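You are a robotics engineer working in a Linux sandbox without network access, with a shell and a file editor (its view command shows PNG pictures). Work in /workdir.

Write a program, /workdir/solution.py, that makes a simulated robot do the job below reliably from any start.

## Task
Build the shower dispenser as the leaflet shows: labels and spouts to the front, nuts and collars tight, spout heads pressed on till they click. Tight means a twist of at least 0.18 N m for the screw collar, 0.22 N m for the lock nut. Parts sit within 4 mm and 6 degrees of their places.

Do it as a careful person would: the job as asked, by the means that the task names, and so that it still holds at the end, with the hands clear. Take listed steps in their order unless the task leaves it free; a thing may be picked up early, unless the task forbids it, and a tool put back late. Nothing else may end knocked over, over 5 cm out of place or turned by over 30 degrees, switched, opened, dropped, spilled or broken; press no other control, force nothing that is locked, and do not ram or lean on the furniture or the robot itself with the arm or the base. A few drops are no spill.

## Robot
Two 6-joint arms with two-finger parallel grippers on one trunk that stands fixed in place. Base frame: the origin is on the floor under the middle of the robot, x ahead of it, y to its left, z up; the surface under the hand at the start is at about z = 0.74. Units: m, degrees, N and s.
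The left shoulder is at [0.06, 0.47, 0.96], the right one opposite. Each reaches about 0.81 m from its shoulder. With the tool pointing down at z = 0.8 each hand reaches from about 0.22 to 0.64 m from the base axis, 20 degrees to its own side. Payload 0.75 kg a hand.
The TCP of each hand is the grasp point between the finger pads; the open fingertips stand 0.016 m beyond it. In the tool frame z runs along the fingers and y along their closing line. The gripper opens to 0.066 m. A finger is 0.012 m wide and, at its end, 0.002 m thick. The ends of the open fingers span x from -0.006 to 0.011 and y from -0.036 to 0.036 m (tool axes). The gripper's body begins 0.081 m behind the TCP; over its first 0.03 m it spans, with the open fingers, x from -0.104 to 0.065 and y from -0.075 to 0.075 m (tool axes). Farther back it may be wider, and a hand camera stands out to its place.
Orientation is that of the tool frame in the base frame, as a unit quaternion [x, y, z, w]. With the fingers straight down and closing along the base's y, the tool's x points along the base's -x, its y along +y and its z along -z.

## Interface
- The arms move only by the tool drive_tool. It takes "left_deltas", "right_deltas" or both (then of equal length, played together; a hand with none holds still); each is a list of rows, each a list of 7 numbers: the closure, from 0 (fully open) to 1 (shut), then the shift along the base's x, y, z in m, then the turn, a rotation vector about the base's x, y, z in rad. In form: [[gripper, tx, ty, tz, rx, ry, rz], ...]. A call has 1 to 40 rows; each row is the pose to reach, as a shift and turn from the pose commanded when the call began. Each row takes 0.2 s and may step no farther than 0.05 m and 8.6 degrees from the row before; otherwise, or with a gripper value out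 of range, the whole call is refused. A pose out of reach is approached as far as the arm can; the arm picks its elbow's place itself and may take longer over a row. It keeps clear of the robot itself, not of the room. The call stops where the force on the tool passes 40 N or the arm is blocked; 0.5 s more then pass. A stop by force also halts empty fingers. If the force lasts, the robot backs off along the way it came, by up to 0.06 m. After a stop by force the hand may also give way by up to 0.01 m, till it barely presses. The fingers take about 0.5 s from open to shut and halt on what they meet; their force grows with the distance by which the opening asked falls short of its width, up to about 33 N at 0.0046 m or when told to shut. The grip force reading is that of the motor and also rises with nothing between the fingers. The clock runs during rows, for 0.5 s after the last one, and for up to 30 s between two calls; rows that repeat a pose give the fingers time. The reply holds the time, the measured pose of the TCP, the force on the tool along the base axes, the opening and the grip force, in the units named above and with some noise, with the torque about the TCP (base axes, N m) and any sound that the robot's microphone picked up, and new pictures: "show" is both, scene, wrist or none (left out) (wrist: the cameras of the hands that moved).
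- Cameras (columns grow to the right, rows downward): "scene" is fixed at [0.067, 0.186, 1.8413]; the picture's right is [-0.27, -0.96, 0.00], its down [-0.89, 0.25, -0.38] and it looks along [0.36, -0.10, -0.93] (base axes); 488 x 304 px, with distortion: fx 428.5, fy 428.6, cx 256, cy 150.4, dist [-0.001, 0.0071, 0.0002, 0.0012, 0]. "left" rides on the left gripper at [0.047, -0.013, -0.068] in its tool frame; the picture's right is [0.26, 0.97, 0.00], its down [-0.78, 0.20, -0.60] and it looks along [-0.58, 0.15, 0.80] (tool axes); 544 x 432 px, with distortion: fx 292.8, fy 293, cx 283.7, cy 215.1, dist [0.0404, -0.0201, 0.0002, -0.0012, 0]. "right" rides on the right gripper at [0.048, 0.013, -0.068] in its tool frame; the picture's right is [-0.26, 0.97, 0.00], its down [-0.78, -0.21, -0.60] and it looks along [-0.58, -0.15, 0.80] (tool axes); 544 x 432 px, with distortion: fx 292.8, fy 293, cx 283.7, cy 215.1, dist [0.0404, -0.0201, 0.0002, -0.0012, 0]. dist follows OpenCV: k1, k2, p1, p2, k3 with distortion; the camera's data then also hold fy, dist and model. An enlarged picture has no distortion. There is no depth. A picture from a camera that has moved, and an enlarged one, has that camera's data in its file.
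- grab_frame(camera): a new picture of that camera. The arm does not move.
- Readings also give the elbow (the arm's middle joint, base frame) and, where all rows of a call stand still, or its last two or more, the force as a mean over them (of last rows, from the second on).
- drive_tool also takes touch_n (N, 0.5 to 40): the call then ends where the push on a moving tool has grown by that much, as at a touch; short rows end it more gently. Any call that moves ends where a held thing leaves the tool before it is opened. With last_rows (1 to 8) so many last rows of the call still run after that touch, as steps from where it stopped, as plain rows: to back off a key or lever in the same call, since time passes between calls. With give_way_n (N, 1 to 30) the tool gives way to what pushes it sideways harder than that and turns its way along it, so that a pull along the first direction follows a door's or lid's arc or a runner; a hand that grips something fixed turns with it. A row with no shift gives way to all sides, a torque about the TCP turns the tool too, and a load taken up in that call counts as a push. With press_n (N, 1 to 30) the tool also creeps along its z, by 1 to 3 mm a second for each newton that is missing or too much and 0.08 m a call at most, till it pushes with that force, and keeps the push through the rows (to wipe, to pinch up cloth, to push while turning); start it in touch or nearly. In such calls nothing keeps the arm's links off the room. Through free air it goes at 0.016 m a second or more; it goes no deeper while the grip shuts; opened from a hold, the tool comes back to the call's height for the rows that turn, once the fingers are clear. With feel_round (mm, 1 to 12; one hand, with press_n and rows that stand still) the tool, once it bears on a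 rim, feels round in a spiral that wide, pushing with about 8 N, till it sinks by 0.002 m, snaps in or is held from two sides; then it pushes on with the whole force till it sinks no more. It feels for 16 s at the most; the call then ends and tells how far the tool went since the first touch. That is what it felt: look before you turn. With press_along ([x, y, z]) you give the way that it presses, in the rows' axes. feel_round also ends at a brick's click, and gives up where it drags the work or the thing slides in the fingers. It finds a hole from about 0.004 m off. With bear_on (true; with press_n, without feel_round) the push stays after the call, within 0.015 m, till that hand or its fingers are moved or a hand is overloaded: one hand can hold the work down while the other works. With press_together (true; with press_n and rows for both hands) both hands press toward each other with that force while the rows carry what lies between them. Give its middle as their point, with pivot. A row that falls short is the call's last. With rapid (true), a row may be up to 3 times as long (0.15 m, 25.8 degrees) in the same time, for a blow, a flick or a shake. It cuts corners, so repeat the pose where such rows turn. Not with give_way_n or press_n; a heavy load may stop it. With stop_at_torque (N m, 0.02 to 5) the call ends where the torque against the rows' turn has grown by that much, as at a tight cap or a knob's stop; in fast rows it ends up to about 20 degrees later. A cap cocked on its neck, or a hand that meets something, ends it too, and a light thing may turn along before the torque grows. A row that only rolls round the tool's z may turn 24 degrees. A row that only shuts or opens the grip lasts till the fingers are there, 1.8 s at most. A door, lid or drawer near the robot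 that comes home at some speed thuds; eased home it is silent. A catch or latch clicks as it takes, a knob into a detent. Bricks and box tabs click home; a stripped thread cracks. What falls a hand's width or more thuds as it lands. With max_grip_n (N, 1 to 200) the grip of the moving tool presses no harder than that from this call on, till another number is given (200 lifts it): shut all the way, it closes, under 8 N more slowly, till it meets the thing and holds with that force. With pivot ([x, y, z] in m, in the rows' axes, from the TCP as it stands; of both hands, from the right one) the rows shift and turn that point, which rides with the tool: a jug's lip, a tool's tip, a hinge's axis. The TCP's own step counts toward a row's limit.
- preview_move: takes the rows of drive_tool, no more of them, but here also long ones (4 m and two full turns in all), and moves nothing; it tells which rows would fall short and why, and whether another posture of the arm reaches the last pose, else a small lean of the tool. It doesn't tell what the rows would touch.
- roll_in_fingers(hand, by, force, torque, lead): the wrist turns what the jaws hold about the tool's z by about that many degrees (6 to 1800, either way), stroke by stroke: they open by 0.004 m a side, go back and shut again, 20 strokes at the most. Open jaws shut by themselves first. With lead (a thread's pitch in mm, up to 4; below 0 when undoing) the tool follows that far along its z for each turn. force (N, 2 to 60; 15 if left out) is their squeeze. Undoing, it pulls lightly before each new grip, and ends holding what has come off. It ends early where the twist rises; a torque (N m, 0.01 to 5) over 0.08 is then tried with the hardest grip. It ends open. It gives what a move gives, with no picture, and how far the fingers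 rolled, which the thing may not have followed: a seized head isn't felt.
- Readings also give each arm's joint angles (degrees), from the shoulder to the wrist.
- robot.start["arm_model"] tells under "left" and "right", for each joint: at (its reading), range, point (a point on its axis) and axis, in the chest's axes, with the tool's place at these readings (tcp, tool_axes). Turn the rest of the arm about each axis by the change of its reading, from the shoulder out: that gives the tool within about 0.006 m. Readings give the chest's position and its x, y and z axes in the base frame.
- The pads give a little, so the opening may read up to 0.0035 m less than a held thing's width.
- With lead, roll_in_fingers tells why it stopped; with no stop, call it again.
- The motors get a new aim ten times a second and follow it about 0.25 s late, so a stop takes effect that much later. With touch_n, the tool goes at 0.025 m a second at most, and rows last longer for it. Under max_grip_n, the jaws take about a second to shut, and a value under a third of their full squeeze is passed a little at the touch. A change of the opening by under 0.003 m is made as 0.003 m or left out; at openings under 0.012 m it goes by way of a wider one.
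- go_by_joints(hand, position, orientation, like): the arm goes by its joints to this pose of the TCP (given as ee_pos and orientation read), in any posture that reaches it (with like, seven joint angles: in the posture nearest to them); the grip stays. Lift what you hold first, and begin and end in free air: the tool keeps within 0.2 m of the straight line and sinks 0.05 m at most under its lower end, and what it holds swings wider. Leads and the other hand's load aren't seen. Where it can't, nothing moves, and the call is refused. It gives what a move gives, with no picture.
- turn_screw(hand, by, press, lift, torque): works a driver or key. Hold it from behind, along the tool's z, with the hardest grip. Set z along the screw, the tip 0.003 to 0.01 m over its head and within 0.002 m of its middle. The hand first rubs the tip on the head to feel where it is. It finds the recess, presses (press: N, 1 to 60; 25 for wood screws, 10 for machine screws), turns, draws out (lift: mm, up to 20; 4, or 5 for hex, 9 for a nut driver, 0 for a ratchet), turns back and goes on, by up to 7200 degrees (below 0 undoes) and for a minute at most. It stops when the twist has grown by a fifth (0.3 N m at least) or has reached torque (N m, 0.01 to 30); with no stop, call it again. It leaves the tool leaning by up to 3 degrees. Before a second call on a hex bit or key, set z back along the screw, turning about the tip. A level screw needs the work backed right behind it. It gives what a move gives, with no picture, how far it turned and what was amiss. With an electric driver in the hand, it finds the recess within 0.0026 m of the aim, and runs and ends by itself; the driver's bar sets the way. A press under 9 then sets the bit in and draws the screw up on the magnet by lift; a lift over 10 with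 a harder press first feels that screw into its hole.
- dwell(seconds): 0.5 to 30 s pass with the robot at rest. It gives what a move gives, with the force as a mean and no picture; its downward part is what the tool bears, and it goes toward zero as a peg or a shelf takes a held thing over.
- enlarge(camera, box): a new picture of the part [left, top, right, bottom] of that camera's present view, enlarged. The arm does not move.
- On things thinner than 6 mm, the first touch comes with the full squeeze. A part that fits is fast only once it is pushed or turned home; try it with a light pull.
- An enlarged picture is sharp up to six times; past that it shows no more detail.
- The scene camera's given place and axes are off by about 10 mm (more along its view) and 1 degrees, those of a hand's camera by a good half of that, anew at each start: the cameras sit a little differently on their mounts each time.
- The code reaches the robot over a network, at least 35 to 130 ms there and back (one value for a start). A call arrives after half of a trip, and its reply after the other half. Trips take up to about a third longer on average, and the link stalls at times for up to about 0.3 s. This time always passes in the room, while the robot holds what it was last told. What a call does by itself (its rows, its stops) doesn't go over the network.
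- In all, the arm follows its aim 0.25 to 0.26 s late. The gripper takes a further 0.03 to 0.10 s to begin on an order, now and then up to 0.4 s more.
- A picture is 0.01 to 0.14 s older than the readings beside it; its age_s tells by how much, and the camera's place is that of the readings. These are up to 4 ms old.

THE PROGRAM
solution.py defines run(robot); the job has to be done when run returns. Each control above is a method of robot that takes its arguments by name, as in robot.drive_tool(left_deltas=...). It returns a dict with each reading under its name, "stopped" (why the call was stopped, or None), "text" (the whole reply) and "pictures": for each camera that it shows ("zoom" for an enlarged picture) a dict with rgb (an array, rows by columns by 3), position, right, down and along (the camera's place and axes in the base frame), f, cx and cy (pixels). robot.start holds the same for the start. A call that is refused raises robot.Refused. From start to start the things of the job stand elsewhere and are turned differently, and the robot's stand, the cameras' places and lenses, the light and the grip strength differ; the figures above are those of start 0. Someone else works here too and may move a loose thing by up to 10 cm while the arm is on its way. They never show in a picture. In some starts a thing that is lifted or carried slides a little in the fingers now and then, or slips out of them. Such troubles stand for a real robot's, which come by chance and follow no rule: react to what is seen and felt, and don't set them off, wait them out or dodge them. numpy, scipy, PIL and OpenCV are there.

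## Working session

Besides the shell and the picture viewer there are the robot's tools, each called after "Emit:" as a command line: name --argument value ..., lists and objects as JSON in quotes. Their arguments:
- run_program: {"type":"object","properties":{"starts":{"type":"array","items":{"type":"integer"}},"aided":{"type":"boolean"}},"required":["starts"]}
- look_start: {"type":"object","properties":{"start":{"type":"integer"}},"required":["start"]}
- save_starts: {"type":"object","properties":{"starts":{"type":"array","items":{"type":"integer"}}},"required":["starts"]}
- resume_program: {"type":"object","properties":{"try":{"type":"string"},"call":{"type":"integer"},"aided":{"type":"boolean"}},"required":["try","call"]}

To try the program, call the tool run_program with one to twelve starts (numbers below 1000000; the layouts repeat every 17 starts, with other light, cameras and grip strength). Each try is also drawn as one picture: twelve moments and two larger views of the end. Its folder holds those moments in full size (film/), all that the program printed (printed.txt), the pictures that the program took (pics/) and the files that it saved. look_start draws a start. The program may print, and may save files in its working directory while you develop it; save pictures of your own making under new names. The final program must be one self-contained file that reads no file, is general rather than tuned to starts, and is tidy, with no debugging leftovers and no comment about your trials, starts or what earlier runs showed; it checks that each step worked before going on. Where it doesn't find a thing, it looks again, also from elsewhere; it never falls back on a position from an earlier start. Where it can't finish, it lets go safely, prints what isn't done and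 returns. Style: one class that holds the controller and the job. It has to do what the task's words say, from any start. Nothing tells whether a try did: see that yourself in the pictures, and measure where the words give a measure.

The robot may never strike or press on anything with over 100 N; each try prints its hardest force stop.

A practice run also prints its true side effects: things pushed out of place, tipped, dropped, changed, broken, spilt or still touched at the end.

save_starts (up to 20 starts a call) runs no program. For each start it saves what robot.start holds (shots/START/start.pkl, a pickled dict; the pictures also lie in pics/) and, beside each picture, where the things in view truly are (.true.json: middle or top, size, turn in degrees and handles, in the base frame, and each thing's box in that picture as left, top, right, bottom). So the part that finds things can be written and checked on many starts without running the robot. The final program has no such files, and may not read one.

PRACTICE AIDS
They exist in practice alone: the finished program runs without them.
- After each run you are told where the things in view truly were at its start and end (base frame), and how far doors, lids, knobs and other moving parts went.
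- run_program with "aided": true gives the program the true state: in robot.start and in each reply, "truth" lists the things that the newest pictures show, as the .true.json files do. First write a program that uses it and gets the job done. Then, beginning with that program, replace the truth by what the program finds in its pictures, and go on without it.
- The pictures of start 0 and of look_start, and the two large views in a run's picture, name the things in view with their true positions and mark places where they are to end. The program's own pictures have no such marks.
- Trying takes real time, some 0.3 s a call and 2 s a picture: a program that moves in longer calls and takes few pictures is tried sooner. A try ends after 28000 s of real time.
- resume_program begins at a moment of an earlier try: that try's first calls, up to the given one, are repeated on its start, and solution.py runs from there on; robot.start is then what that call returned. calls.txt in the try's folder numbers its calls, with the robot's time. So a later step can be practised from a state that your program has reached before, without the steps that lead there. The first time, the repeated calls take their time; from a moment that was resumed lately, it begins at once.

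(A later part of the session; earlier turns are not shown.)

```bash
cd /workdir && cat src/i_move.py src/j_work.py
```

```text
    # ------------------------------------------------------------ finding a way

    def obstacles(self, hand):
        load = self.loads[hand]
        return [one for one in self.things + self.unknown if not load or one is not load.part]

    def room(self, hand, joints):
        """The least room that the arm and its load have at these readings."""
        load = self.loads[hand]
        balls = arm_balls(hand, self.true_joints(hand, joints), load.width if load else self.opening(hand))
        if load:
            balls = np.r_[balls, shape_balls(load.part.shape, self.tool(hand, joints) @ load.hold)]
        return clearances(balls, self.obstacles(hand)).min()

    def stretch(self, hand, start, end):
        """Readings from start to end; a load stays upright on the way. None where that cannot be."""
        if not self.loads[hand]:
            return joint_path(hand, start, end)
        first, last = self.tool(hand, start), self.tool(hand, end)
        wrists = [apply(pose, (0, 0, -TOOL_LENGTH)) for pose in (first, last)]
        yaw = yaw_of(last @ inverse(first))
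        rest = rotvec(turn_z(-yaw) @ (last @ inverse(first))[:3, :3])
        for swing in (yaw, yaw - np.sign(yaw) * 2 * np.pi):
            count = 1 + int(max(norm(wrists[1] - wrists[0]) + 0.15 * abs(swing), 0.3 * (abs(swing) + norm(rest))) / 0.028)
            path = [start]
            for share in np.arange(1, count + 1) / count:
                axes = turn_z(share * swing) @ turn(share * rest) @ first[:3, :3]
                wrist = wrists[0] + share * (wrists[1] - wrists[0])
                joints = self.joints_for(hand, frame(wrist + TOOL_LENGTH * axes[:, 2], axes), path[-1])
                if joints is None or abs(joints - path[-1]).max() > 20 * DEG:
                    break
                path.append(joints)
            if len(path) > count and abs(path[-1] - end).max() < 2 * DEG:
                return path[1:-1] + [end]
        return None

    def lifted(self, hand, joints, height, aside=(0, 0, 0), yaw=0.0):
        """The readings with the tool raised to a height, drawn toward the shoulder where it must be."""
        pose = self.tool(hand, joints)
        pose = frame(pose[:3, 3] + aside + max(0.0, height - pose[2, 3]) * UP, turn_z(yaw) @ pose[:3, :3])
        inward = unit((shoulder_of(hand) - pose[:3, 3]) * (1, 1, 0))
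        for pull in np.arange(0, 0.2, 0.01):
            found = self.joints_for(hand, shifted(pose, pull * inward), joints)
            if found is not None and found[2] > 24 * DEG:
                return found
        return None

    def route(self, hand, start, goal, margins=(0.02, 0.012, 0.006), tries=150):
        """A path of readings that keeps clear of everything, by the first margin that it can; None if there is none."""
        ends = [(self.tool(hand, joints), self.room(hand, joints)) for joints in (start, goal)]

        def is_clear(joints, margin):
            pose = self.tool(hand, joints)
            aways = [(norm((pose - end)[:3, 3]) + 0.05 * norm((pose - end)[:3, :3]), room) for end, room in ends]
            return self.room(hand, joints) > min([margin] + [room - 2 * MM + 6 * margin * away for away, room in aways])

        def detours():
            yield []
            for height in np.arange(min(end[2, 3] for end, _ in ends) + 0.04, 1.16, 0.04):
                yield [self.lifted(hand, joints, height) for joints in (start, goal)]
            for _ in range(tries):
                height, aside = self.random.uniform(0.9, 1.2), self.random.normal(0, (0.07, 0.1, 0))
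                middle = self.lifted(hand, (start, goal)[self.random.integers(2)], height, aside, self.random.normal())
                raised = [self.lifted(hand, joints, self.random.uniform(height - 0.15, height)) for joints in (start, goal)]
                yield [raised[0], middle, raised[1]]

        for margin, stops in ((margin, stops) for margin in margins for stops in detours()):
            if any(stop is None for stop in stops) or not all(is_clear(stop, margin) for stop in stops):
                continue
            corners = [start] + stops + [goal]
            pieces = [self.stretch(hand, *pair) for pair in zip(corners, corners[1:])]
            if None in pieces:
                continue
            path = [joints for piece in pieces for joints in piece + piece[-1:]]
            if all(is_clear(joints, margin) and is_clear((joints + before) / 2, margin)
                   for before, joints in zip([start] + path, path)):
                return path
        return None

    def travel(self, hand, goal):
        """Go round everything to a pose or to joint readings."""
        goal = self.joints_for(hand, goal) if goal.ndim == 2 else goal
        path = None if goal is None else self.route(hand, self.joints[hand], goal)
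        if path is None:
            raise RuntimeError("no clear way for the %s arm" % hand)
        if self.drive({hand: path})["stopped"]:
            raise RuntimeError("the %s arm was stopped on its way" % hand)

    def line_to(self, hand, pose, step, start=None):
        """Readings along a straight line to a pose."""
        joints = self.joints[hand] if start is None else start
        first = self.tool(hand, joints)
        move = gap(first, pose)
        count, path = 1 + int(max(norm(move[:3]), 0.3 * norm(move[3:])) / step), []
        for share in np.arange(1, count + 1) / count:
            joints = self.joints_for(hand, first @ nudge(share * move), joints)
            if joints is None:
                raise RuntimeError("out of the %s arm's reach" % hand)
            path.append(joints)
        return path

    def glide(self, hand, pose, step=0.015, **options):
        path = self.line_to(hand, pose, step)
        return self.drive({hand: path + path[-1:]}, **options)

    def steady(self, hand, pose, point, tolerance, tries=4):
        """Go to a pose again until a point of the tool stands over its place within the tolerance."""
        for _ in range(tries):
            miss = apply(self.tool(hand), point) - apply(pose, point)
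            if norm(miss * (1, 1, 0.6)) < tolerance:
                break
            self.glide(hand, pose)

    def park(self, hand):
        if abs(self.joints[hand] - self.park_joints(hand)).max() > 5 * DEG:
            self.travel(hand, self.park_joints(hand))

    # ------------------------------------------------------------ choosing grasps

    def grasp_options(self, part, place, slack, keys=None, quick=False):
        """The cost, the best azimuth and the opening of every grasp that a hand can make on the part at this place."""
        sort, options = part.sort, {}
        near = [one for one in self.things + self.unknown if one is not part
                and distances(one.shape, apply(inverse(one.pose), place.pose[None, :3, 3]))[0] < 0.33]
        near.append(thing(part.name, part.shape, place.pose))
        for hand, (index, way) in itertools.product(HANDS, enumerate(sort.grips)):
            for lean, azimuth in itertools.product(way.leans, way.azimuths):
                key = (hand, index, lean, azimuth % sort.period)
                if keys is not None and key not in keys:
                    continue
                pose = place.pose @ grasp_pose(way, azimuth, lean)
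                cost, bound = way.cost + (lean / 45) ** 2, options.get(key, (np.inf,))[0]
                steps = []
                for shift in ((place.depth + HOVER) * UP, 0, -0.03 * pose[:3, 2], -STAND_OFF * pose[:3, 2]):
                    steps.append(self.joints_for(hand, shifted(pose, shift), steps[0] if steps else None))
                    cost += strain(steps[-1]) / 3
                    if cost >= bound:
                        break
                for joints in steps:
                    if not quick and cost < bound:
                        balls = arm_balls(hand, self.true_joints(hand, joints), gape(way, slack))
                        cost += crowding(balls, near) / 2
                if cost < bound:
                    options[key] = (cost, azimuth, gape(way, slack))
        return options

    def table_rests(self, part):
        """Free places on the table where a part can be set down for another grasp."""
        others = [one for one in self.things if one is not part and one.name != "table"]
        rests = []
        for _ in range(1500):
            x, y = self.base[:2, 3] + self.random.uniform((-0.22, -0.42), (0.1, 0.42))
            pose = flat(x, y, self.random.uniform(-np.pi, np.pi))
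            if x > 0.22 and clearances(shape_balls(part.shape, pose), others).min() > 0.02:
                rests.append(berth(pose))
        return rests[:160]

    def has_way(self, leg):
        """Whether the part can be carried as the leg plans it."""
        hand, way = leg.hand, leg.way
        ends = [shifted(place.pose @ grasp_pose(way, azimuth, leg.lean), (place.depth + HOVER) * UP)
                for place, azimuth in ((leg.part, leg.azimuth), (leg.place, leg.end_azimuth))]
        ends = [self.joints_for(hand, pose) for pose in ends]
        self.loads[hand] = SimpleNamespace(part=leg.part, width=way.width, hold=inverse(grasp_pose(way, leg.azimuth, leg.lean)))
        path = all(end is not None for end in ends) and self.route(hand, *ends, (0.012,), 15)
        self.loads[hand] = None
        return bool(path)

    def plan_leg(self, part, goal, rests=None):
        """The next carry that brings a part toward its goal: straight there, or to a rest on the way.

        Its cost is endless where there is none.
        """
        def legs_between(starts, ends, place):
            return [SimpleNamespace(cost=starts[key][0] + ends[key][0] + part.failures.count((key[0], key[2])),
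                                    part=part, hand=key[0], way=part.sort.grips[key[1]], lean=key[2],
                                    azimuth=starts[key][1], gape=starts[key][2], place=place, final=place is goal,
                                    end_azimuth=ends[key][1], span=ends[key][-1])
                    for key in starts if key in ends]

        def relays(rest, quick):
            options = self.grasp_options(part, rest, WIDE_SLACK, starts.keys() | ends.keys(), quick)
            onward = min(cheapest(legs_between(options, ends, goal)).cost, 40 + 50 * norm((rest.pose - goal.pose)[:2, 3]))
            legs = legs_between(starts, options, rest)
            for leg in legs:
                leg.cost += RELAY_COST + onward
            return legs

        def first_with_way(legs):
            return next(filter(self.has_way, sorted(legs, key=lambda leg: leg.cost)[:10]), cheapest([]))

        screwed = part.sort.thread and goal.rise
        ends = self.stroke_options(part, goal) if screwed else self.grasp_options(part, goal, NARROW_SLACK)
        if screwed and is_started(part, goal):
            return cheapest(legs_between(ends, ends, goal))
        starts = self.grasp_options(part, part, WIDE_SLACK)
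        for key, (cost, *rest) in self.grasp_options(part, part, NARROW_SLACK).items():
            starts.setdefault(key, (cost + 2, *rest))
        direct = first_with_way(legs_between(starts, ends, goal))
        if not starts or not ends or direct.cost < RELAY_COST + 2:
            return direct
        rests = sorted(self.table_rests(part) if rests is None else rests, key=lambda rest: cheapest(relays(rest, True)).cost)
        return cheapest([direct, first_with_way([leg for rest in rests[:12] for leg in relays(rest, False)])])
    # ------------------------------------------------------------ following parts in pictures

    def fit_thing(self, views, one, spread, about=None, guesses=60):
        """Fit a thing's edges; it may shift and turn about a frame, by default its own, with this spread."""
        about = one.pose if about is None else about
        inner = inverse(about) @ one.pose
        others = [(other.shape, other.pose) for other in self.things
                  if other is not one and other.name != "table"
                  and norm((other.pose - one.pose)[:2, 3]) < 0.3]

        def pose(values):
            return about @ nudge(values) @ inner

        fit = fit_edges([(view, lambda values, view=view: visible_edges(one.shape, pose(values), view.camera[:3, 3], others),
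                          lambda values, view=view: inverse(view.camera) @ pose(values)) for view in views],
                        spread, guesses)
        fit.pose = pose(fit.values)
        return fit

    def see_resting(self, view, part, spread=4 * MM, rise=0.7 * MM):
        """Note the pose of a part that stands upright about where it is thought to be."""
        turns = 0.01 * DEG if part.sort.period < 90 else spread / (0.03 + part.shape.high[1])
        fit = self.fit_thing([view], part, [spread, spread, rise, 0.2 * DEG, 0.2 * DEG, turns])
        if fit.share < 0.3:
            raise RuntimeError("the %s is not where it was" % part.name)
        part.pose = flat(*fit.pose[:2, 3], yaw_of(fit.pose), fit.pose[2, 3])

    def holds(self, hand):
        load = self.loads[hand]
        return bool(load) and self.opening(hand) > load.width - 1.5 * MM

    def see_load(self, hand):
        """Look how the part sits in the fingers; it is taken to have slid only where that fits clearly better."""
        load = self.loads[hand]
        if not self.holds(hand):
            raise RuntimeError("the %s slipped out" % load.part.name)
        is_round = len(load.way.azimuths) > 2
        play = gap(load.spot, load.grasp @ load.hold @ load.spot) * (1, 0, 1, 0, 1, is_round)
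        load.hold = inverse(load.grasp) @ load.spot @ nudge(play) @ inverse(load.spot)
        view = self.look(hand)
        firm, slid = (self.fit_thing([view], load.part, [shift * MM, 0.3 * MM, shift * MM, 0.25 * DEG, tilt * DEG,
                                                         (tilt if is_round else 0.4) * DEG], load.part.pose @ load.spot, 100)
                      for shift, tilt in ((0.7, 0.8), (3.5, 4)))
        fit = slid if slid.share > firm.share + 0.06 else firm
        if fit.share > 0.3:
            load.part.pose, load.hold = fit.pose, inverse(self.tool(hand)) @ fit.pose

    # ------------------------------------------------------------ picking and placing

    def reach_for(self, leg):
        """Bring the open fingers round a part, looking at it on the way."""
        part, hand, grasp = leg.part, leg.hand, grasp_pose(leg.way, leg.azimuth, leg.lean)
        if part.shape.high[1] > 0.05:
            self.see_resting(self.peer(part.pose[:3, 3], [hand], UP), part)
        self.set_fingers({hand: leg.gape}, max_grip_n=200)
        self.travel(hand, part.pose @ grasp @ frame((0, 0, -STAND_OFF)))
        self.see_resting(self.look(hand), part)
        self.glide(hand, part.pose @ grasp @ frame((0, 0, -0.028)))
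        self.see_resting(self.look(hand), part, 2 * MM)
        self.glide(hand, part.pose @ grasp, 8 * MM)
        self.steady(hand, part.pose @ grasp, leg.way.pads, 1.2 * MM, 2)
        if gap(self.tool(hand), part.pose @ grasp)[2] > 4 * MM:
            raise RuntimeError("the fingers do not get round the %s" % part.name)

    def pick(self, leg):
        part, hand, way, grasp = leg.part, leg.hand, leg.way, grasp_pose(leg.way, leg.azimuth, leg.lean)
        self.reach_for(leg)
        self.set_fingers({hand: 0})
        width, origin = self.opening(hand), berth(part.pose, part.depth)
        if not max(0.4 * MM, way.width - 5 * MM) < width < way.width + 2.5 * MM:
            raise RuntimeError("the fingers missed the %s" % part.name)
        self.loads[hand] = SimpleNamespace(part=part, way=way, width=width, origin=origin, grasp=grasp,
                                           hold=inverse(self.tool(hand)) @ part.pose,
                                           spot=frame(axes=turn_z(leg.azimuth * DEG)) @ frame(way.point))
        self.glide(hand, shifted(origin.pose @ grasp, (part.depth + HOVER) * UP), 8 * MM)
        self.see_load(hand)

    def tool_for(self, hand, pose, height=0.0):
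        """The tool's pose that puts the load at a pose, or so far above it."""
        return shifted(pose, height * UP) @ inverse(self.loads[hand].hold)

    def lower(self, hand, pose, depth):
        """Lower the load step by step till it touches; says whether it got down to the pose."""
        part = self.loads[hand].part
        height = aim = (part.pose - pose)[2, 3]
        while aim > -12 * MM:
            aim = min(max(height - 10 * MM, -3 * MM), aim - 2 * MM)
            self.glide(hand, self.tool_for(hand, pose, aim), 3 * MM, free=False)
            height, touches = (part.pose - pose)[2, 3], self.push(hand) > 2.5
            if not self.holds(hand):
                raise RuntimeError("the %s slipped out" % part.name)
            if touches or height < 1.5 * MM:
                break
        return height < min(3.5 * MM, 0.6 * depth or 1)

    def feel_round(self, hand):
        """Let the robot feel for the way in with the load that bears on a rim."""
        self.glide(hand, shifted(self.tool(hand), 2 * MM * UP))
        self.note(self.robot.drive_tool(press_n=5, press_along=[0, 0, -1], feel_round=4,
                                        **{hand + "_deltas": [[1, 0, 0, 0, 0, 0, 0]] * 5}))
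        self.aims[hand] = self.joints[hand] - slackness(hand, self.joints[hand])[0]

    def insert(self, hand, pose, depth):
        """Bring the load from above into its place; where it sticks, feel round, then lift it and look again."""
        load = self.loads[hand]
        for _ in range(3):
            self.see_load(hand)
            above = self.tool_for(hand, pose, depth + 3 * MM)
            self.glide(hand, above, 6 * MM)
            self.steady(hand, above, load.hold[:3, 3], 0.6 * MM, 3)
            if self.lower(hand, pose, depth):
                return
            self.feel_round(hand)
            if (load.part.pose - pose)[2, 3] < min(3.5 * MM, 0.6 * depth):
                return
            self.glide(hand, shifted(self.tool(hand), (depth + HOVER - (load.part.pose - pose)[2, 3]) * UP), 8 * MM)
        raise RuntimeError("the %s does not go into its place" % load.part.name)

    def let_go(self, hand, way):
        self.loads[hand] = None
        self.set_fingers({hand: gape(way, NARROW_SLACK)})
        self.glide(hand, self.tool(hand) @ frame((0, 0, -0.03)), 8 * MM)
        self.glide(hand, self.tool(hand) @ frame((0, 0, 0.03 - STAND_OFF)))

    def press_on(self, hand, pose):
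        """Press the load down, harder and harder, until it clicks."""
        for force in range(7, 26, 3):
            if "snap" in self.sounds:
                return
            goal = self.line_to(hand, self.tool_for(hand, pose), 1)[-1]
            lead = -force * jacobian(hand, goal, pose[:3, 3])[2] / STIFFNESS
            self.drive({hand: [goal] * 3}, free=False, lead=lead)
        if "snap" not in self.sounds:
            raise RuntimeError("the %s does not click" % self.loads[hand].part.name)

    def carry(self, leg):
        """Take a part to the leg's place, fasten it there if it is to be, and look how it sits."""
        part, hand, place = leg.part, leg.hand, leg.place
        pose = place.pose @ frame(axes=turn_z((leg.end_azimuth - leg.azimuth) * DEG))
        screwed = place.rise and part.sort.thread
        self.park(other_hand(hand))
        if screwed and is_started(part, place):
            part.pose = frame(part.pose[:3, 3], pose[:3, :3])
            self.reach_for(leg)
        else:
            self.pick(leg)
            self.travel(hand, self.tool_for(hand, pose, place.depth + HOVER))
            self.sounds.clear()
            self.insert(hand, shifted(pose, place.rise * UP), place.depth - place.rise)
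        if screwed:
            self.screw_on(leg)
        elif place.rise:
            self.press_on(hand, pose)
        self.let_go(hand, leg.way)
        part.pose, part.depth = pose, place.depth
        self.see_resting(self.look(hand), part, 2 * MM, 1.5 * MM)
```

```bash
cd /workdir && cat src/k_screw.py src/l_stock.py src/m_job.py; cat devjob.py
```

```text
    # ------------------------------------------------------------ screwing

    def stroke_options(self, part, place):
        """For each hand and lean, the best arc to turn a part through at this place: cost, start, opening, span."""
        way, options = part.sort.grips[0], {}
        opening = gape(way, NARROW_SLACK)
        near = [one for one in self.things if one is not part] + [thing(part.name, part.shape, place.pose)]
        azimuths = range(360, -180, -15)
        for hand, lean in itertools.product(HANDS, LEANS):
            rolls, costs = [], []
            for azimuth in azimuths[:24]:
                pose = place.pose @ grasp_pose(way, azimuth, lean)
                joints = self.joints_for(hand, pose)
                cost = (strain(joints) + strain(self.joints_for(hand, shifted(pose, (place.depth + HOVER) * UP)))) / 2
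                if cost < np.inf:
                    cost += crowding(arm_balls(hand, self.true_joints(hand, joints), opening), near) / 2
                costs.append(cost)
                rolls.append(0 if joints is None else joints[5])
            for first, steps in itertools.product(range(24), range(3, 11)):
                arc = np.arange(first, first + steps + 1) % 24
                cost = np.take(costs, arc).mean() + (lean / 45) ** 2 + 16 / steps
                smooth = abs(np.diff(np.take(rolls, arc))).max() < 60 * DEG
                if smooth and cost < options.get((hand, 0, lean, 0), (np.inf,))[0]:
                    options[hand, 0, lean, 0] = (cost, azimuths[first], opening, 15 * steps)
        return options

    def twist(self, hand, pose, grasp, start, end, **options):
        """Turn the hand about a part's axis, in degrees; gives the wrist's torque against tightening."""
        path = [self.joints[hand]]
        for azimuth in np.linspace(start, end, 2 + int(abs(end - start) / 6.5))[1:]:
            path.append(self.joints_for(hand, pose @ frame(axes=turn_z(azimuth * DEG)) @ grasp, path[-1]))
            if path[-1] is None:
                raise RuntimeError("out of the %s arm's reach" % hand)
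        reply = self.drive({hand: path[1:] + path[-1:]}, free=self.closures[hand] < 1, **options)
        axis = self.tool(hand)[:3, 2]
        return np.dot(reply[hand + "_moment"], axis) / axis[2]

    def screw_on(self, leg):
        """Start a held part on its thread, then turn it down stroke by stroke till the wrist feels it tight."""
        part, hand, way, place, start = leg.part, leg.hand, leg.way, leg.place, leg.end_azimuth
        grasp, thread = grasp_pose(way, 0, leg.lean), part.sort.thread
        azimuth, height = start, (part.pose - place.pose)[2, 3]
        if self.loads[hand]:
            held = frame(axes=turn_z(-leg.azimuth * DEG)) @ inverse(self.loads[hand].hold)
            azimuth, height = start - leg.span, place.rise
            self.twist(hand, shifted(place.pose, (place.rise - 3 * MM) * UP), held, start, azimuth)
            self.loads[hand] = None
        idle, best, seated, turned = [], 0.0, False, 0.0
        while turned < 1.6 * thread.turns + 2:
            turned += max(start - azimuth, 20) / 360
            part.pose = pose = shifted(place.pose, max(0.0, height - place.rise * turned / thread.turns) * UP)
            self.set_fingers({hand: gape(way, NARROW_SLACK)}, max_grip_n=200)
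            self.twist(hand, pose, grasp, azimuth, start)
            self.steady(hand, pose @ grasp_pose(way, start, leg.lean), way.pads, (0.8 if seated else 2) * MM, 3)
            self.set_fingers({hand: 0}, max_grip_n=200 if seated else 16)
            if self.opening(hand) < way.width - 6 * MM:
                raise RuntimeError("the fingers missed the %s" % part.name)
            if seated:
                twists = [0.0]
                for azimuth in range(start - 4, start - min(leg.span, 60) - 1, -4):
                    twists.append(self.twist(hand, pose, grasp, azimuth + 4, azimuth) - np.median(idle or [0.2]))
                    if twists[-1] > thread.aim and twists[-2] > thread.enough or self.opening(hand) < way.width - 6 * MM:
                        break
                print("   tight", np.round(twists, 2))
                held_twist = np.minimum(twists[1:], twists[:-1]).max()
                if held_twist > thread.enough and (max(twists) > thread.aim or best > thread.enough):
                    return
                best, seated = held_twist, max(twists) > 0.12
            else:
                torque = self.twist(hand, pose, grasp, start, start - leg.span, stop_at_torque=0.12)
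                azimuth = yaw_of(inverse(pose) @ self.tool(hand) @ inverse(grasp)) / DEG
                azimuth = start - leg.span / 2 + wrap(azimuth - start + leg.span / 2, 360)
                seated = bool(self.reply["stopped"])
                idle += [] if seated else [torque]
                print("   run", round(start - azimuth), round(torque, 2), self.opening(hand), seated)
        raise RuntimeError("the %s does not come tight" % part.name)
    # ------------------------------------------------------------ taking stock

    def survey(self):
        """Pictures of the table's two ends from above; they also tell each camera's colour cast."""
        views = []
        for x, y, lean in ((0.25, 0.5, -12), (0.39, 0.55, 0), (0.52, 0.52, 0), (0.59, 0.4, 18), (0.48, 0.26, 0),
                           (0.36, 0.28, 0), (0.25, 0.26, -15)):
            poses = {hand: frame((x, SIDE[hand] * y, 1.08), tool_axes(0, lean * DEG)) for hand in HANDS}
            self.swing({hand: self.joints_for(hand, pose) for hand, pose in poses.items()})
            views += [self.look(hand) for hand in HANDS]
        grid = level_grid(self.base[:2, 3] - (0.03, 0), (0.22, 0.6), 0.01)
        for hand in HANDS:
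            maps = [from_above(view, grid, TABLE) for view in views if view.hand == hand]
            self.whites[hand] = np.median(np.concatenate([picture[seen] for picture, seen in maps]), 0)
        return views

    def candidates(self, part, views, grid, stances):
        """The likeliest poses of a part, each fitted to the pictures that show it best."""
        others, fits = [one for one in self.things if one is not part], []
        along = 2 * MM + 0.05 * part.shape.high[1]
        spread = [2 * MM, along, 0.7 * MM, 0.1 * DEG, 0.1 * DEG, 1 * MM / part.shape.high[1] if part.sort.period > 60 else 1e-4]
        for stance in stances:
            for score, part.pose in likely_poses(views, others, grid, part.sort, stance, 3):
                fit = self.fit_thing(best_views(views, others, part, 4), part, spread, part.pose @ inverse(stance))
                fit.worth = score * fit.share * (fit.share > 0.36)
                fits.append(fit)
        return sorted(fits, key=lambda fit: -fit.worth)

    def find(self, part, views, grid, stances):
        """Find a part on a piece of the table; in doubt, look at the likely places and at those least seen."""
        for attempt in range(9):
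            fits = self.candidates(part, views, grid, stances)
            if fits[0].worth > 0.13 - 0.01 * attempt:
                part.pose = fits[0].pose
                return
            if attempt % 2:
                cover = cv2.blur(fuse_level(views, [], grid, TABLE + 0.02)[2], (25, 25))
                cover = cover + self.random.uniform(0, 0.02, cover.shape) + (grid[..., 0] < 0.2)
                spot = np.r_[grid.reshape(-1, 2)[cover.argmin()], TABLE]
            else:
                spot = apply(fits[attempt // 2 % len(fits)].pose, part.shape.high * UP)
            try:
                views.append(self.peer(spot, side=None if attempt else UP))
            except RuntimeError as trouble:
                print(trouble)
        raise RuntimeError("the %s was not found" % part.name)

    def read_label(self, flask, views):
        """Take the face of a flask that most likely bears the label as its front; says whether that is sure."""
        flask.faces = flask.faces + sum(label_signs(view, self.things, flask) for view in views)
        face = flask.faces.argmax()
        flask.pose, flask.faces = flask.pose @ frame(axes=turn_z(face * np.pi / 2)), np.roll(flask.faces, -face)
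        return flask.faces[0] - flask.faces[1:].max() > 0.2

    def take_stock(self, views):
        """Find the leaflet, every part and the racks that some of them stand in."""
        views = [self.locate_view(view) for view in views + self.survey()]
        table = level_grid((0.51, 0), (0.34, 0.7), CELL)
        behind = level_grid(self.base[:2, 3] + (0.2, 0), (0.16, 0.4), CELL)
        for sort in [LEAFLET] + FLASKS + [PUMP] * 3 + [YOKE, PAN, GRID] + SIGNS + [HEAD] * 3 + [NUT] * 2 + [COLLAR] * 3:
            part = thing(sort.name, sort.shape, None, sort)
            beside = [level_grid(one.pose[:2, 3], (0.15, 0.15), CELL) for one in self.things if one.depth == sort.depth > 0]
            self.find(part, views, behind if sort is LEAFLET else beside[0] if beside else table, [sort.stance])
            part.depth = sort.depth
            self.things.append(part)
        for shape, sorts in ((SIGN_RACK, SIGNS), (PUMP_RACK, [PUMP]), (YOKE_RESTS, [YOKE])):
            places = np.array([part.pose[:2, 3] for part in self.parts(*sorts)])
            along = np.linalg.svd(places - places.mean(0))[2][0] if len(places) > 1 else self.parts(*sorts)[0].pose[:2, 1]
            self.things.append(thing("rack", shape, flat(*places.mean(0), np.arctan2(-along[0], along[1]))))
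        self.unknown = []
        for flask in self.parts(*FLASKS):
            if not self.read_label(flask, views):
                self.read_label(flask, [self.peer(apply(flask.pose, 0.06 * UP), side=-flask.pose[:3, 0])])

    def parts(self, *sorts):
        return [one for sort in sorts for one in self.things if one.sort is sort]
    # ------------------------------------------------------------ the job

    def seat(self, x, y, z, depth, rise=0.0):
        """A place on the base, given in millimetres."""
        return berth(self.base @ frame(np.array([x, y, z]) * MM), depth * MM, rise * MM)

    def leaflet_steps(self):
        """The leaflet's steps in their order; each lists sorts of part with their seats."""
        return [[(PAN, self.seat(-80.1, 0, 6, 6))],
                [(GRID, self.seat(-80.1, 0, 10, 14))],
                [(sort, self.seat(-42, y, 22, 14)) for sort, y in zip(SIGNS, POCKETS)][::-1],
                [(sort, self.seat(0, y, 6, 30)) for sort, y in zip(FLASKS, POCKETS)][::-1],
                [(YOKE, self.seat(0, 0, 112.3, 25))],
                [(NUT, self.seat(0, y, 116.3, 9.5, 4.5)) for y in POSTS],
                [(PUMP, self.seat(0, y, 18.4, 119)) for y in POCKETS],
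                [(COLLAR, self.seat(0, y, 124, 46.3, 6.2)) for y in POCKETS],
                [(HEAD, self.seat(0, y, 160.3, 10.5, 4.7)) for y in POCKETS]]

    def sits(self, part, seat):
        """Whether a part was last seen well within the tolerances of its seat."""
        miss = gap(seat.pose, part.pose)
        return (norm(miss[:3]) < 3.5 * MM and norm(miss[3:5]) < 4 * DEG
                and (part.sort.period < 90 or abs(wrap(miss[5], part.sort.period * DEG)) < 4 * DEG))

    def tenants(self, seat):
        """The parts that stand in a seat without being done."""
        return [one for one in self.things if one.sort and not one.home and norm((one.pose - seat.pose)[:3, 3]) < 0.015]

    def clearing_leg(self):
        """A leg that brings out a small part which the dispenser would wall in as it grows."""
        ghost, legs = thing("the dispenser to be", ASSEMBLY, self.base), []

        def room(place):
            return distances(ASSEMBLY, apply(inverse(self.base), place.pose[None, :3, 3]))[0]

        for part in self.parts(NUT, COLLAR, HEAD):
            if room(part) < 0.15 and not self.parts(YOKE)[0].home:
                self.unknown = [ghost]
                walled_in = all(option[0] > 5 for option in self.grasp_options(part, part, WIDE_SLACK).values())
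                self.unknown = []
                if walled_in:
                    rests = [rest for rest in self.table_rests(part) if room(rest) > 0.15]
                    rests.sort(key=lambda rest: norm((rest.pose - part.pose)[:2, 3]))
                    legs += [self.plan_leg(part, rest, []) for rest in rests[:12:2]]
        return cheapest(legs)

    def next_leg(self, step, last):
        """The next leg for the first open seat of a step that a grasp is found for; the last part moved comes first."""
        leg = self.clearing_leg()
        for sort, seat in step:
            if leg.cost < np.inf or seat.filled:
                continue
            rests = [rest for _, rest in step if not (rest is seat or rest.filled or self.tenants(rest))]
            parts = [part for part in self.tenants(seat) or self.things if part.sort is sort and not part.home]
            for chosen in ([part for part in parts if part is last], parts):
                if leg.cost == np.inf:
                    leg = cheapest([self.plan_leg(part, seat, rests if sort.depth else None) for part in chosen])
        if leg.cost == np.inf:
            raise RuntimeError("no grasp is found")
        return leg

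    def do_step(self, step):
        """Fill a step's seats, and start over with a part where something does not work out."""
        part = None
        for _ in range(8 + 6 * len(step)):
            leg = self.next_leg(step, part)
            part = leg.part
            seated = leg.final and any(seat is leg.place for _, seat in step)
            try:
                self.carry(leg)
                if seated and part.name.endswith("flask") and part.faces[0] < 0.3:
                    self.read_label(part, [self.peer(apply(part.pose, 0.06 * UP), side=-part.pose[:3, 0])])
                part.home = leg.place.filled = seated and self.sits(part, leg.place)
            except RuntimeError as trouble:
                print("Starting over: %s." % trouble)
                part.failures.append((leg.hand, leg.lean))
                self.recover(leg)
            if all(seat.filled for _, seat in step):
                return
        raise RuntimeError("the %s could not be fitted" % part.name)

    def put_back(self, hand):
        """Return the load to where it came from."""
        load = self.loads[hand]
        self.glide(hand, shifted(self.tool(hand), HOVER * UP), 8 * MM)
        self.travel(hand, self.tool_for(hand, load.origin.pose, load.origin.depth + HOVER))
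        self.insert(hand, load.origin.pose, load.origin.depth)
        self.let_go(hand, load.way)

    def recover(self, leg):
        """Free the hand and find the part anew."""
        part, hand = leg.part, leg.hand
        if self.holds(hand):
            self.put_back(hand)
        else:
            self.let_go(hand, leg.way)
        last = part.pose
        self.things = [one for one in self.things if one is not part]
        self.unknown = [thing("anything near", NEAR_LOAD, flat(*last[:2, 3]))]
        spot = np.r_[last[:2, 3], TABLE]
        views = [self.peer(spot + shift, side=UP) for shift in ((-0.07, 0, 0), (0.07, 0, 0))]
        stances = [frame((last[2, 3] - TABLE) * UP)] + ([np.eye(4)] if last[2, 3] > TABLE + 3 * MM else [])
        self.find(part, views, level_grid(last[:2, 3], (0.16, 0.16), CELL), stances)
        if norm((part.pose - last)[:3, 3]) > 0.01:
            part.depth, part.faces = 0.0, np.zeros(4)
        self.things.append(part)
        self.unknown = []

    def build(self):
        self.take_stock(self.get_ready())
        self.steps = self.leaflet_steps()
        for step in self.steps:
            self.do_step(step)
        for hand in HANDS:
            self.park(hand)
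exec(open('/workdir/lib.py').read())
class Dev(DispenserJob):
    def __init__(s,robot):
        sys.stdout=open('log.txt','w',buffering=1); s.views=[]; s.t0=time.time(); s.tag=''; s.extra={}
        super().__init__(robot)
    def look(s,hand,box=None):
        v=super().look(hand,box); v.tag=s.tag; v.call=s.robot.n; v.meta={k:x for k,x in vars(v).items() if k not in('rgb','free','blurred')}; s.views.append(v.meta)
        return v
    def zoom_at(s,hand,P,k):
        p=dict(cx=283.7,cy=215.1,f=292.8); c=apply(inverse(s.tool(hand)@s.mount(hand)),P)
        u=p['cx']+p['f']*c[0]/c[2]; v=p['cy']+p['f']*c[1]/c[2]; w,h=544/k/2,432/k/2
        u=np.clip(u,w,544-w); v=np.clip(v,h,432-h); return s.look(hand,[u-w,v-h,u+w,v+h])
    def save(s,name='x'):
        pickle.dump(dict(views=s.views,sightings=s.sightings,mounts=s.mounts,errors=s.errors,base=s.base,extra=s.extra,rec=s.robot.rec if isinstance(s.robot,Count) else None,moves=getattr(s,'moves',None)),open(name+'.pkl','wb'))
def loadx(path):
    D=pickle.load(open(_g.glob(path+'/x.pkl')[0],'rb')); D['views']=[unpack(d) for d in D['views']]; return D
def which(robot):
    p=robot.start['left_ee_pos']+robot.start['right_ee_pos'] if isinstance(robot.start['left_ee_pos'],list) else np.r_[robot.start['left_ee_pos'],robot.start['right_ee_pos']]
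    P=[pickle.load(open(f'/workdir/shots/{s}/start.pkl','rb')) for s in range(17)]
    return int(np.argmin([norm(np.r_[q['left_ee_pos'],q['right_ee_pos']]-p) for q in P]))
CORN=np.array([(x,y,z) for x in (-.104,.07) for y in (-.075,.075) for z in (-.06,-.13)]+[(0,-.035,.016),(0,.035,.016)])
def offline(path):
    D=loadx(path); j=DispenserJob.__new__(DispenserJob); j.__dict__.update(D); j.drifts={h:np.zeros(6) for h in HANDS}; return j
SIGN,FLASK=SIGNS[0],FLASKS[0]
KIND={'flask':FLASK,'sign':SIGN,'pan':PAN,'grid':GRID,'yoke':YOKE,'nut':NUT,'insert':PUMP,'collar':COLLAR,'head':HEAD}
def furnish(j,s,extra=()):
    """dev: things from the truth"""
    j.things=j.things[:2]+[thing('base',BASE,j.base),thing('leaflet',LEAFLET,j.base@frame((.19,0,0),turn_y(20*DEG)))]
    for t in truth(s):
        k=KIND[t['name'].split()[-1]]; P=flat(*t['centre'][:2],(t['yaw']+90)*DEG,{SIGN.name:.744,PUMP.name:.748,YOKE.name:.752}.get(k.name,.74))
        if k is HEAD: P=P@frame((.0165,0,0))
        p=thing(t['name'],k.shape,P,k); p.depth={SIGN.name:.01,PUMP.name:.119}.get(k.name,0.); j.things.append(p)
    for k,x,y,a in extra: j.things.append(thing(k.name,k.shape,flat(x,y,a*DEG),k))
    for k,S in ((SIGN,SIGN_RACK),(PUMP,PUMP_RACK),(YOKE,YOKE_RESTS)):
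        Q=[p.pose for p in j.things if p.sort is k]; c=np.mean([q[:2,3] for q in Q],0); j.things.append(thing(k.name+' rack',S,flat(*c,yaw_of(Q[0]))))
def parts(j,k): return [p for p in j.things if p.sort is k]
def legstr(l): return f'{l.hand[0]} g{round(l.way.width*1e3)} lean{l.lean} az{l.azimuth}>{l.end_azimuth} c{l.cost:.1f}'
class Count:
    def __init__(s,r,n=0): s.r=r; s.n=n; s.rec=[(n,'start',{},{a:b for a,b in r.start.items() if a not in('pictures','arm_model')})]; s.start=r.start; s.Refused=r.Refused
    def __getattr__(s,k):
        f=getattr(s.r,k)
        def g(**kw):
            s.n+=1; r=f(**kw)
            s.rec.append((s.n,k,kw,{a:b for a,b in r.items() if a!='pictures'})); return r
        return g
class Lab(Dev):
    def __init__(s,robot,resume=None):
        if resume is None: super().__init__(Count(robot)); s.npic=0; return
        sys.stdout=open('log.txt','w',buffering=1); s.__dict__.update(pickle.load(open(resume,'rb'))); s.views=[]; s.t0=time.time(); s.robot=Count(robot,s.ncall)
        K={k.name:k for k in list(KIND.values())+SIGNS+FLASKS+[LEAFLET]}
        for t in s.things:
            if t.sort is not None: t.sort=K[t.sort.name]; t.shape=t.sort.shape
    def mark(s,name):
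        s.ncall=s.robot.n; d={k:v for k,v in s.__dict__.items() if k not in('robot','views','moves')}; d['reply']={k:v for k,v in s.reply.items() if k!='pictures'}
        pickle.dump(d,open(f'{name}_{s.ncall}.ck','wb')); print('== MARK',name,s.ncall,'real',round(time.time()-s.t0),'cpu',round(time.process_time()),'sim',round(s.reply['t']))
    quiet=False
    def candidates(s,*a):
        s.quiet=True; F=super().candidates(*a); s.quiet=False; P=F[0].pose
        print(' cand',a[0].name,[f'{f.worth:.2f}/{f.share:.2f}' for f in F],f3(P[:3,3],1e3),round(yaw_of(P)/DEG),round(tilt_of(P)/DEG)); return F
    def fit_thing(s,views,one,spread,about=None,guesses=60):
        f=super().fit_thing(views,one,spread,about,guesses)
        if s.quiet: return f
        s.npic+=1; v=views[0]
        print(f'  fit#{s.npic} {one.name} {"rest" if about is None else "held"} share {f.share:.2f} n{f.count}',six(f.values))
        px=pixels_of(v,apply(f.pose,visible_edges(one.shape,f.pose,v.camera[:3,3])[0])); im=draw(v,px[shows(v,px)],1,.6)[::-1,::-1].copy()
        cv2.putText(im,f'{s.npic} {one.name} {f.share:.2f}',(5,20),0,.6,(255,255,0),2); cv2.imwrite(f'fit{s.npic:03d}.jpg',im[...,::-1]); v.meta.setdefault('fits',[]).append((s.npic,one.name,one.pose,f.pose,about,spread)); return f
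    def carry(s,l):
        p=l.part; s.mark('c%02d'%s.ncarry); s.ncarry+=1
        print('CARRY',p.name,legstr(l),'span',l.span if p.sort.thread else '','to',f3(gap(s.base,l.place.pose)[:3],1e3)); super().carry(l); print(' RESULT',p.name,six(gap(l.place.pose,p.pose)))
    ncarry=0
    def feel_round(s,h):
        super().feel_round(h); print('   FEEL',s.robot.n,[l for l in s.reply['text'].splitlines() if 'touch' in l or 'stopped' in l or 'felt' in l])
    def read_label(s,f,V):
        r=super().read_label(f,V); print(' label',f.name,f3(f.faces),r); return r
    def go_on(s,last=99):
        K={k.name:k for k in list(KIND.values())+SIGNS+FLASKS+[LEAFLET]}
        s.steps=[[(K[k.name],seat) for k,seat in st] for st in s.steps]
        for st in s.steps[:last]:
            if not all(seat.filled for _,seat in st): s.do_step(st)
    def glide(s,hand,pose,step=.015,**o):
        r=super().glide(hand,pose,step,**o); L=s.loads[hand]; p=L.hold[:3,3] if L else np.array([.003,0,.009]); T=s.tool(hand)
        print(f'   {s.robot.n} glide{"" if o.get("free",True) else "*"} z{(apply(pose,p)[2]-TABLE)*1e3:.1f} miss',f3(apply(T,p)-apply(pose,p),1e3),'rot',f3(rotvec(T@inverse(pose))/DEG),'push %.1f'%s.push(hand),r['stopped'] or ''); return r
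    def drive(s,paths,free=True,lead=0.,**o):
        b={h:(s.joints[h].copy(),s.aims[h].copy(),s.aims_along(h,paths[h],lead)[-1]) for h in paths}; r=super().drive(paths,free,lead,**o)
        for h in paths: s.moves.append(dict(n=s.robot.n,hand=h,q0=b[h][0],aim0=b[h][1],aim=b[h][2],path=np.array(paths[h]),q=s.joints[h].copy(),after=s.aims[h].copy(),free=free,stopped=r['stopped'],F=r[h+'_ft_force'],M=r[h+'_moment'],load=s.loads[h] and s.loads[h].part.name))
        return r
    moves=[]
    def set_fingers(s,o,**k):
        r=super().set_fingers(o,**k); print('   fingers',{h:(round(w*1e3),r[h+'_gripper_width'],r[h+'_grasp_force']) for h,w in o.items()}); return r
    def note(s,r):
        t=r.get('text','')
        if r.get('heard'): print('   HEARD',r['heard'])
        if r.get('stopped') and 'torque' not in r['stopped']: print('   STOPPED',r['stopped'])
        return super().note(r)
    def relink(s):
        for L in s.loads.values():
            if L: assert any(L.part is t for t in s.things)
    def at(s,x,y,z,d): return berth(s.base@frame(np.array([x,y,z])*MM),d*MM)
    def do(s,p,goal,rests=None):
        for k in range(3):
            try:
                l=s.plan_leg(p,goal,rests); print(p.name,legstr(l)); print(' result',six(s.carry(p,l)))
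                if l.place is goal: break
            except RuntimeError as e:
                print(' SETBACK',e)
                for h in HANDS:
                    if s.loads[h]: s.let_go(h); k=9
                if k==9: break
        s.mark(p.name.replace(' ','_'))
def fits(run,ids,out='v/a.png',cols=4,scale=.7):
    d=_g.glob(f'/workdir/runs/{run:03d}_*')[0] if isinstance(run,int) else run
    sheet([cv2.imread(f'{d}/fit{i:03d}.jpg')[...,::-1] for i in ids],out,cols,scale)
def observe(j,h,P,want,d=.3,n=3000):
    """dev: put the idle camera at about this direction of view"""
    o=HANDS[1-HANDS.index(h)]; B=arm_balls(o,j.true_joints(o,j.joints[o]),.066); rng=np.random.default_rng(0); best=None
    for t in range(n):
        az=np.arctan2(want[1],want[0])+rng.normal()*.4
        M=j.viewpoint(h,P,tool_axes(az+rng.normal()*.3,rng.uniform(0,70)*DEG,az),d*rng.uniform(.9,1.3)); q=j.joints_for(h,M)
        if q is None or q[2]<30*DEG: continue
        c=norm(unit(P-(M@j.mount(h))[:3,3])-unit(np.array(want,float)))
        if best is not None and c>best[0] or j.room(h,q)<.02: continue
        A=arm_balls(h,j.true_joints(h,q),.066)
        if (np.linalg.norm(A[:,None,:3]-B[None,:,:3],axis=2)-A[:,None,3]-B[None,:,3]).min()>.07: best=(c,q)
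    j.travel(h,best[1])
def peek(j,h,P,k=6):
    v=j.zoom_at(h,P,k); j.npic+=1; cv2.imwrite(f'fit{j.npic:03d}.jpg',cv2.putText(gam(v.rgb)[::-1,::-1,::-1].copy(),f'{j.npic} c{j.robot.n}',(5,20),0,.6,(0,255,255),2)); print('  peek',j.npic)
def plot(series,out='v/a.png',W=1300,H=170):
    """series: list of (name, [arrays])"""
    ims=[]
    for name,ys in series:
        im=np.full((H,W,3),255,np.uint8); lo=min(np.min(y) for y in ys); hi=max(np.max(y) for y in ys)+1e-9
        st=10**np.floor(np.log10((hi-lo)/2)); st*=5 if (hi-lo)/st>12 else 2 if (hi-lo)/st>7 else 1
        Y=lambda v:H-8-(np.asarray(v)-lo)/(hi-lo)*(H-16)
        for g in np.arange(np.ceil(lo/st)*st,hi,st): cv2.line(im,(45,int(Y(g))),(W,int(Y(g))),(210,210,210)); cv2.putText(im,'%g'%round(g,4),(0,int(Y(g))+4),0,.4,(0,0,0))
        for y,c in zip(ys,((255,0,0),(0,0,255),(0,150,0),(0,150,200))):
            P=np.c_[50+np.arange(len(y))*(W-60)/max(1,len(y)-1),Y(y)].astype(np.int32); cv2.polylines(im,[P],False,c,1,cv2.LINE_AA)
            for q in P: cv2.circle(im,tuple(q),2,c,-1)
        cv2.putText(im,name,(W-200,14),0,.5,(0,0,0)); ims.append(im)
    cv2.imwrite(out,np.vstack(ims))
def scatter(panels,out='v/a.png',W=440,H=330,cols=3):
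    ims=[]
    for name,sets in panels:
        im=np.full((H,W,3),255,np.uint8); A=np.concatenate([np.c_[x,y] for x,y in sets if len(x)]); lo=np.percentile(A,.3,0); hi=np.percentile(A,99.7,0)+1e-9
        P=lambda x,y:(int(40+(x-lo[0])/(hi[0]-lo[0])*(W-50)),int(H-20-(y-lo[1])/(hi[1]-lo[1])*(H-30)))
        for a in (0,1):
            st=10**np.floor(np.log10((hi[a]-lo[a])/2)); st*=5 if (hi[a]-lo[a])/st>14 else 2 if (hi[a]-lo[a])/st>7 else 1
            for g in np.arange(np.ceil(lo[a]/st)*st,hi[a],st):
                p,q=(P(g,lo[1]),P(g,hi[1])) if a==0 else (P(lo[0],g),P(hi[0],g)); cv2.line(im,p,q,(220,220,220)); cv2.putText(im,'%g'%round(g,4),(p[0]-8,H-5) if a==0 else (0,p[1]+4),0,.38,(0,0,0))
        for (x,y),c in zip(sets,((255,0,0),(0,0,255),(0,150,0),(0,150,200),(200,0,200),(0,0,0))):
            for u,v in zip(x,y): cv2.circle(im,P(u,v),1,c,-1)
        cv2.putText(im,name,(50,14),0,.5,(0,0,0)); ims.append(im)
    while len(ims)%cols: ims.append(ims[0]*0)
    cv2.imwrite(out,np.vstack([np.hstack(ims[i:i+cols]) for i in range(0,len(ims),cols)]))
```

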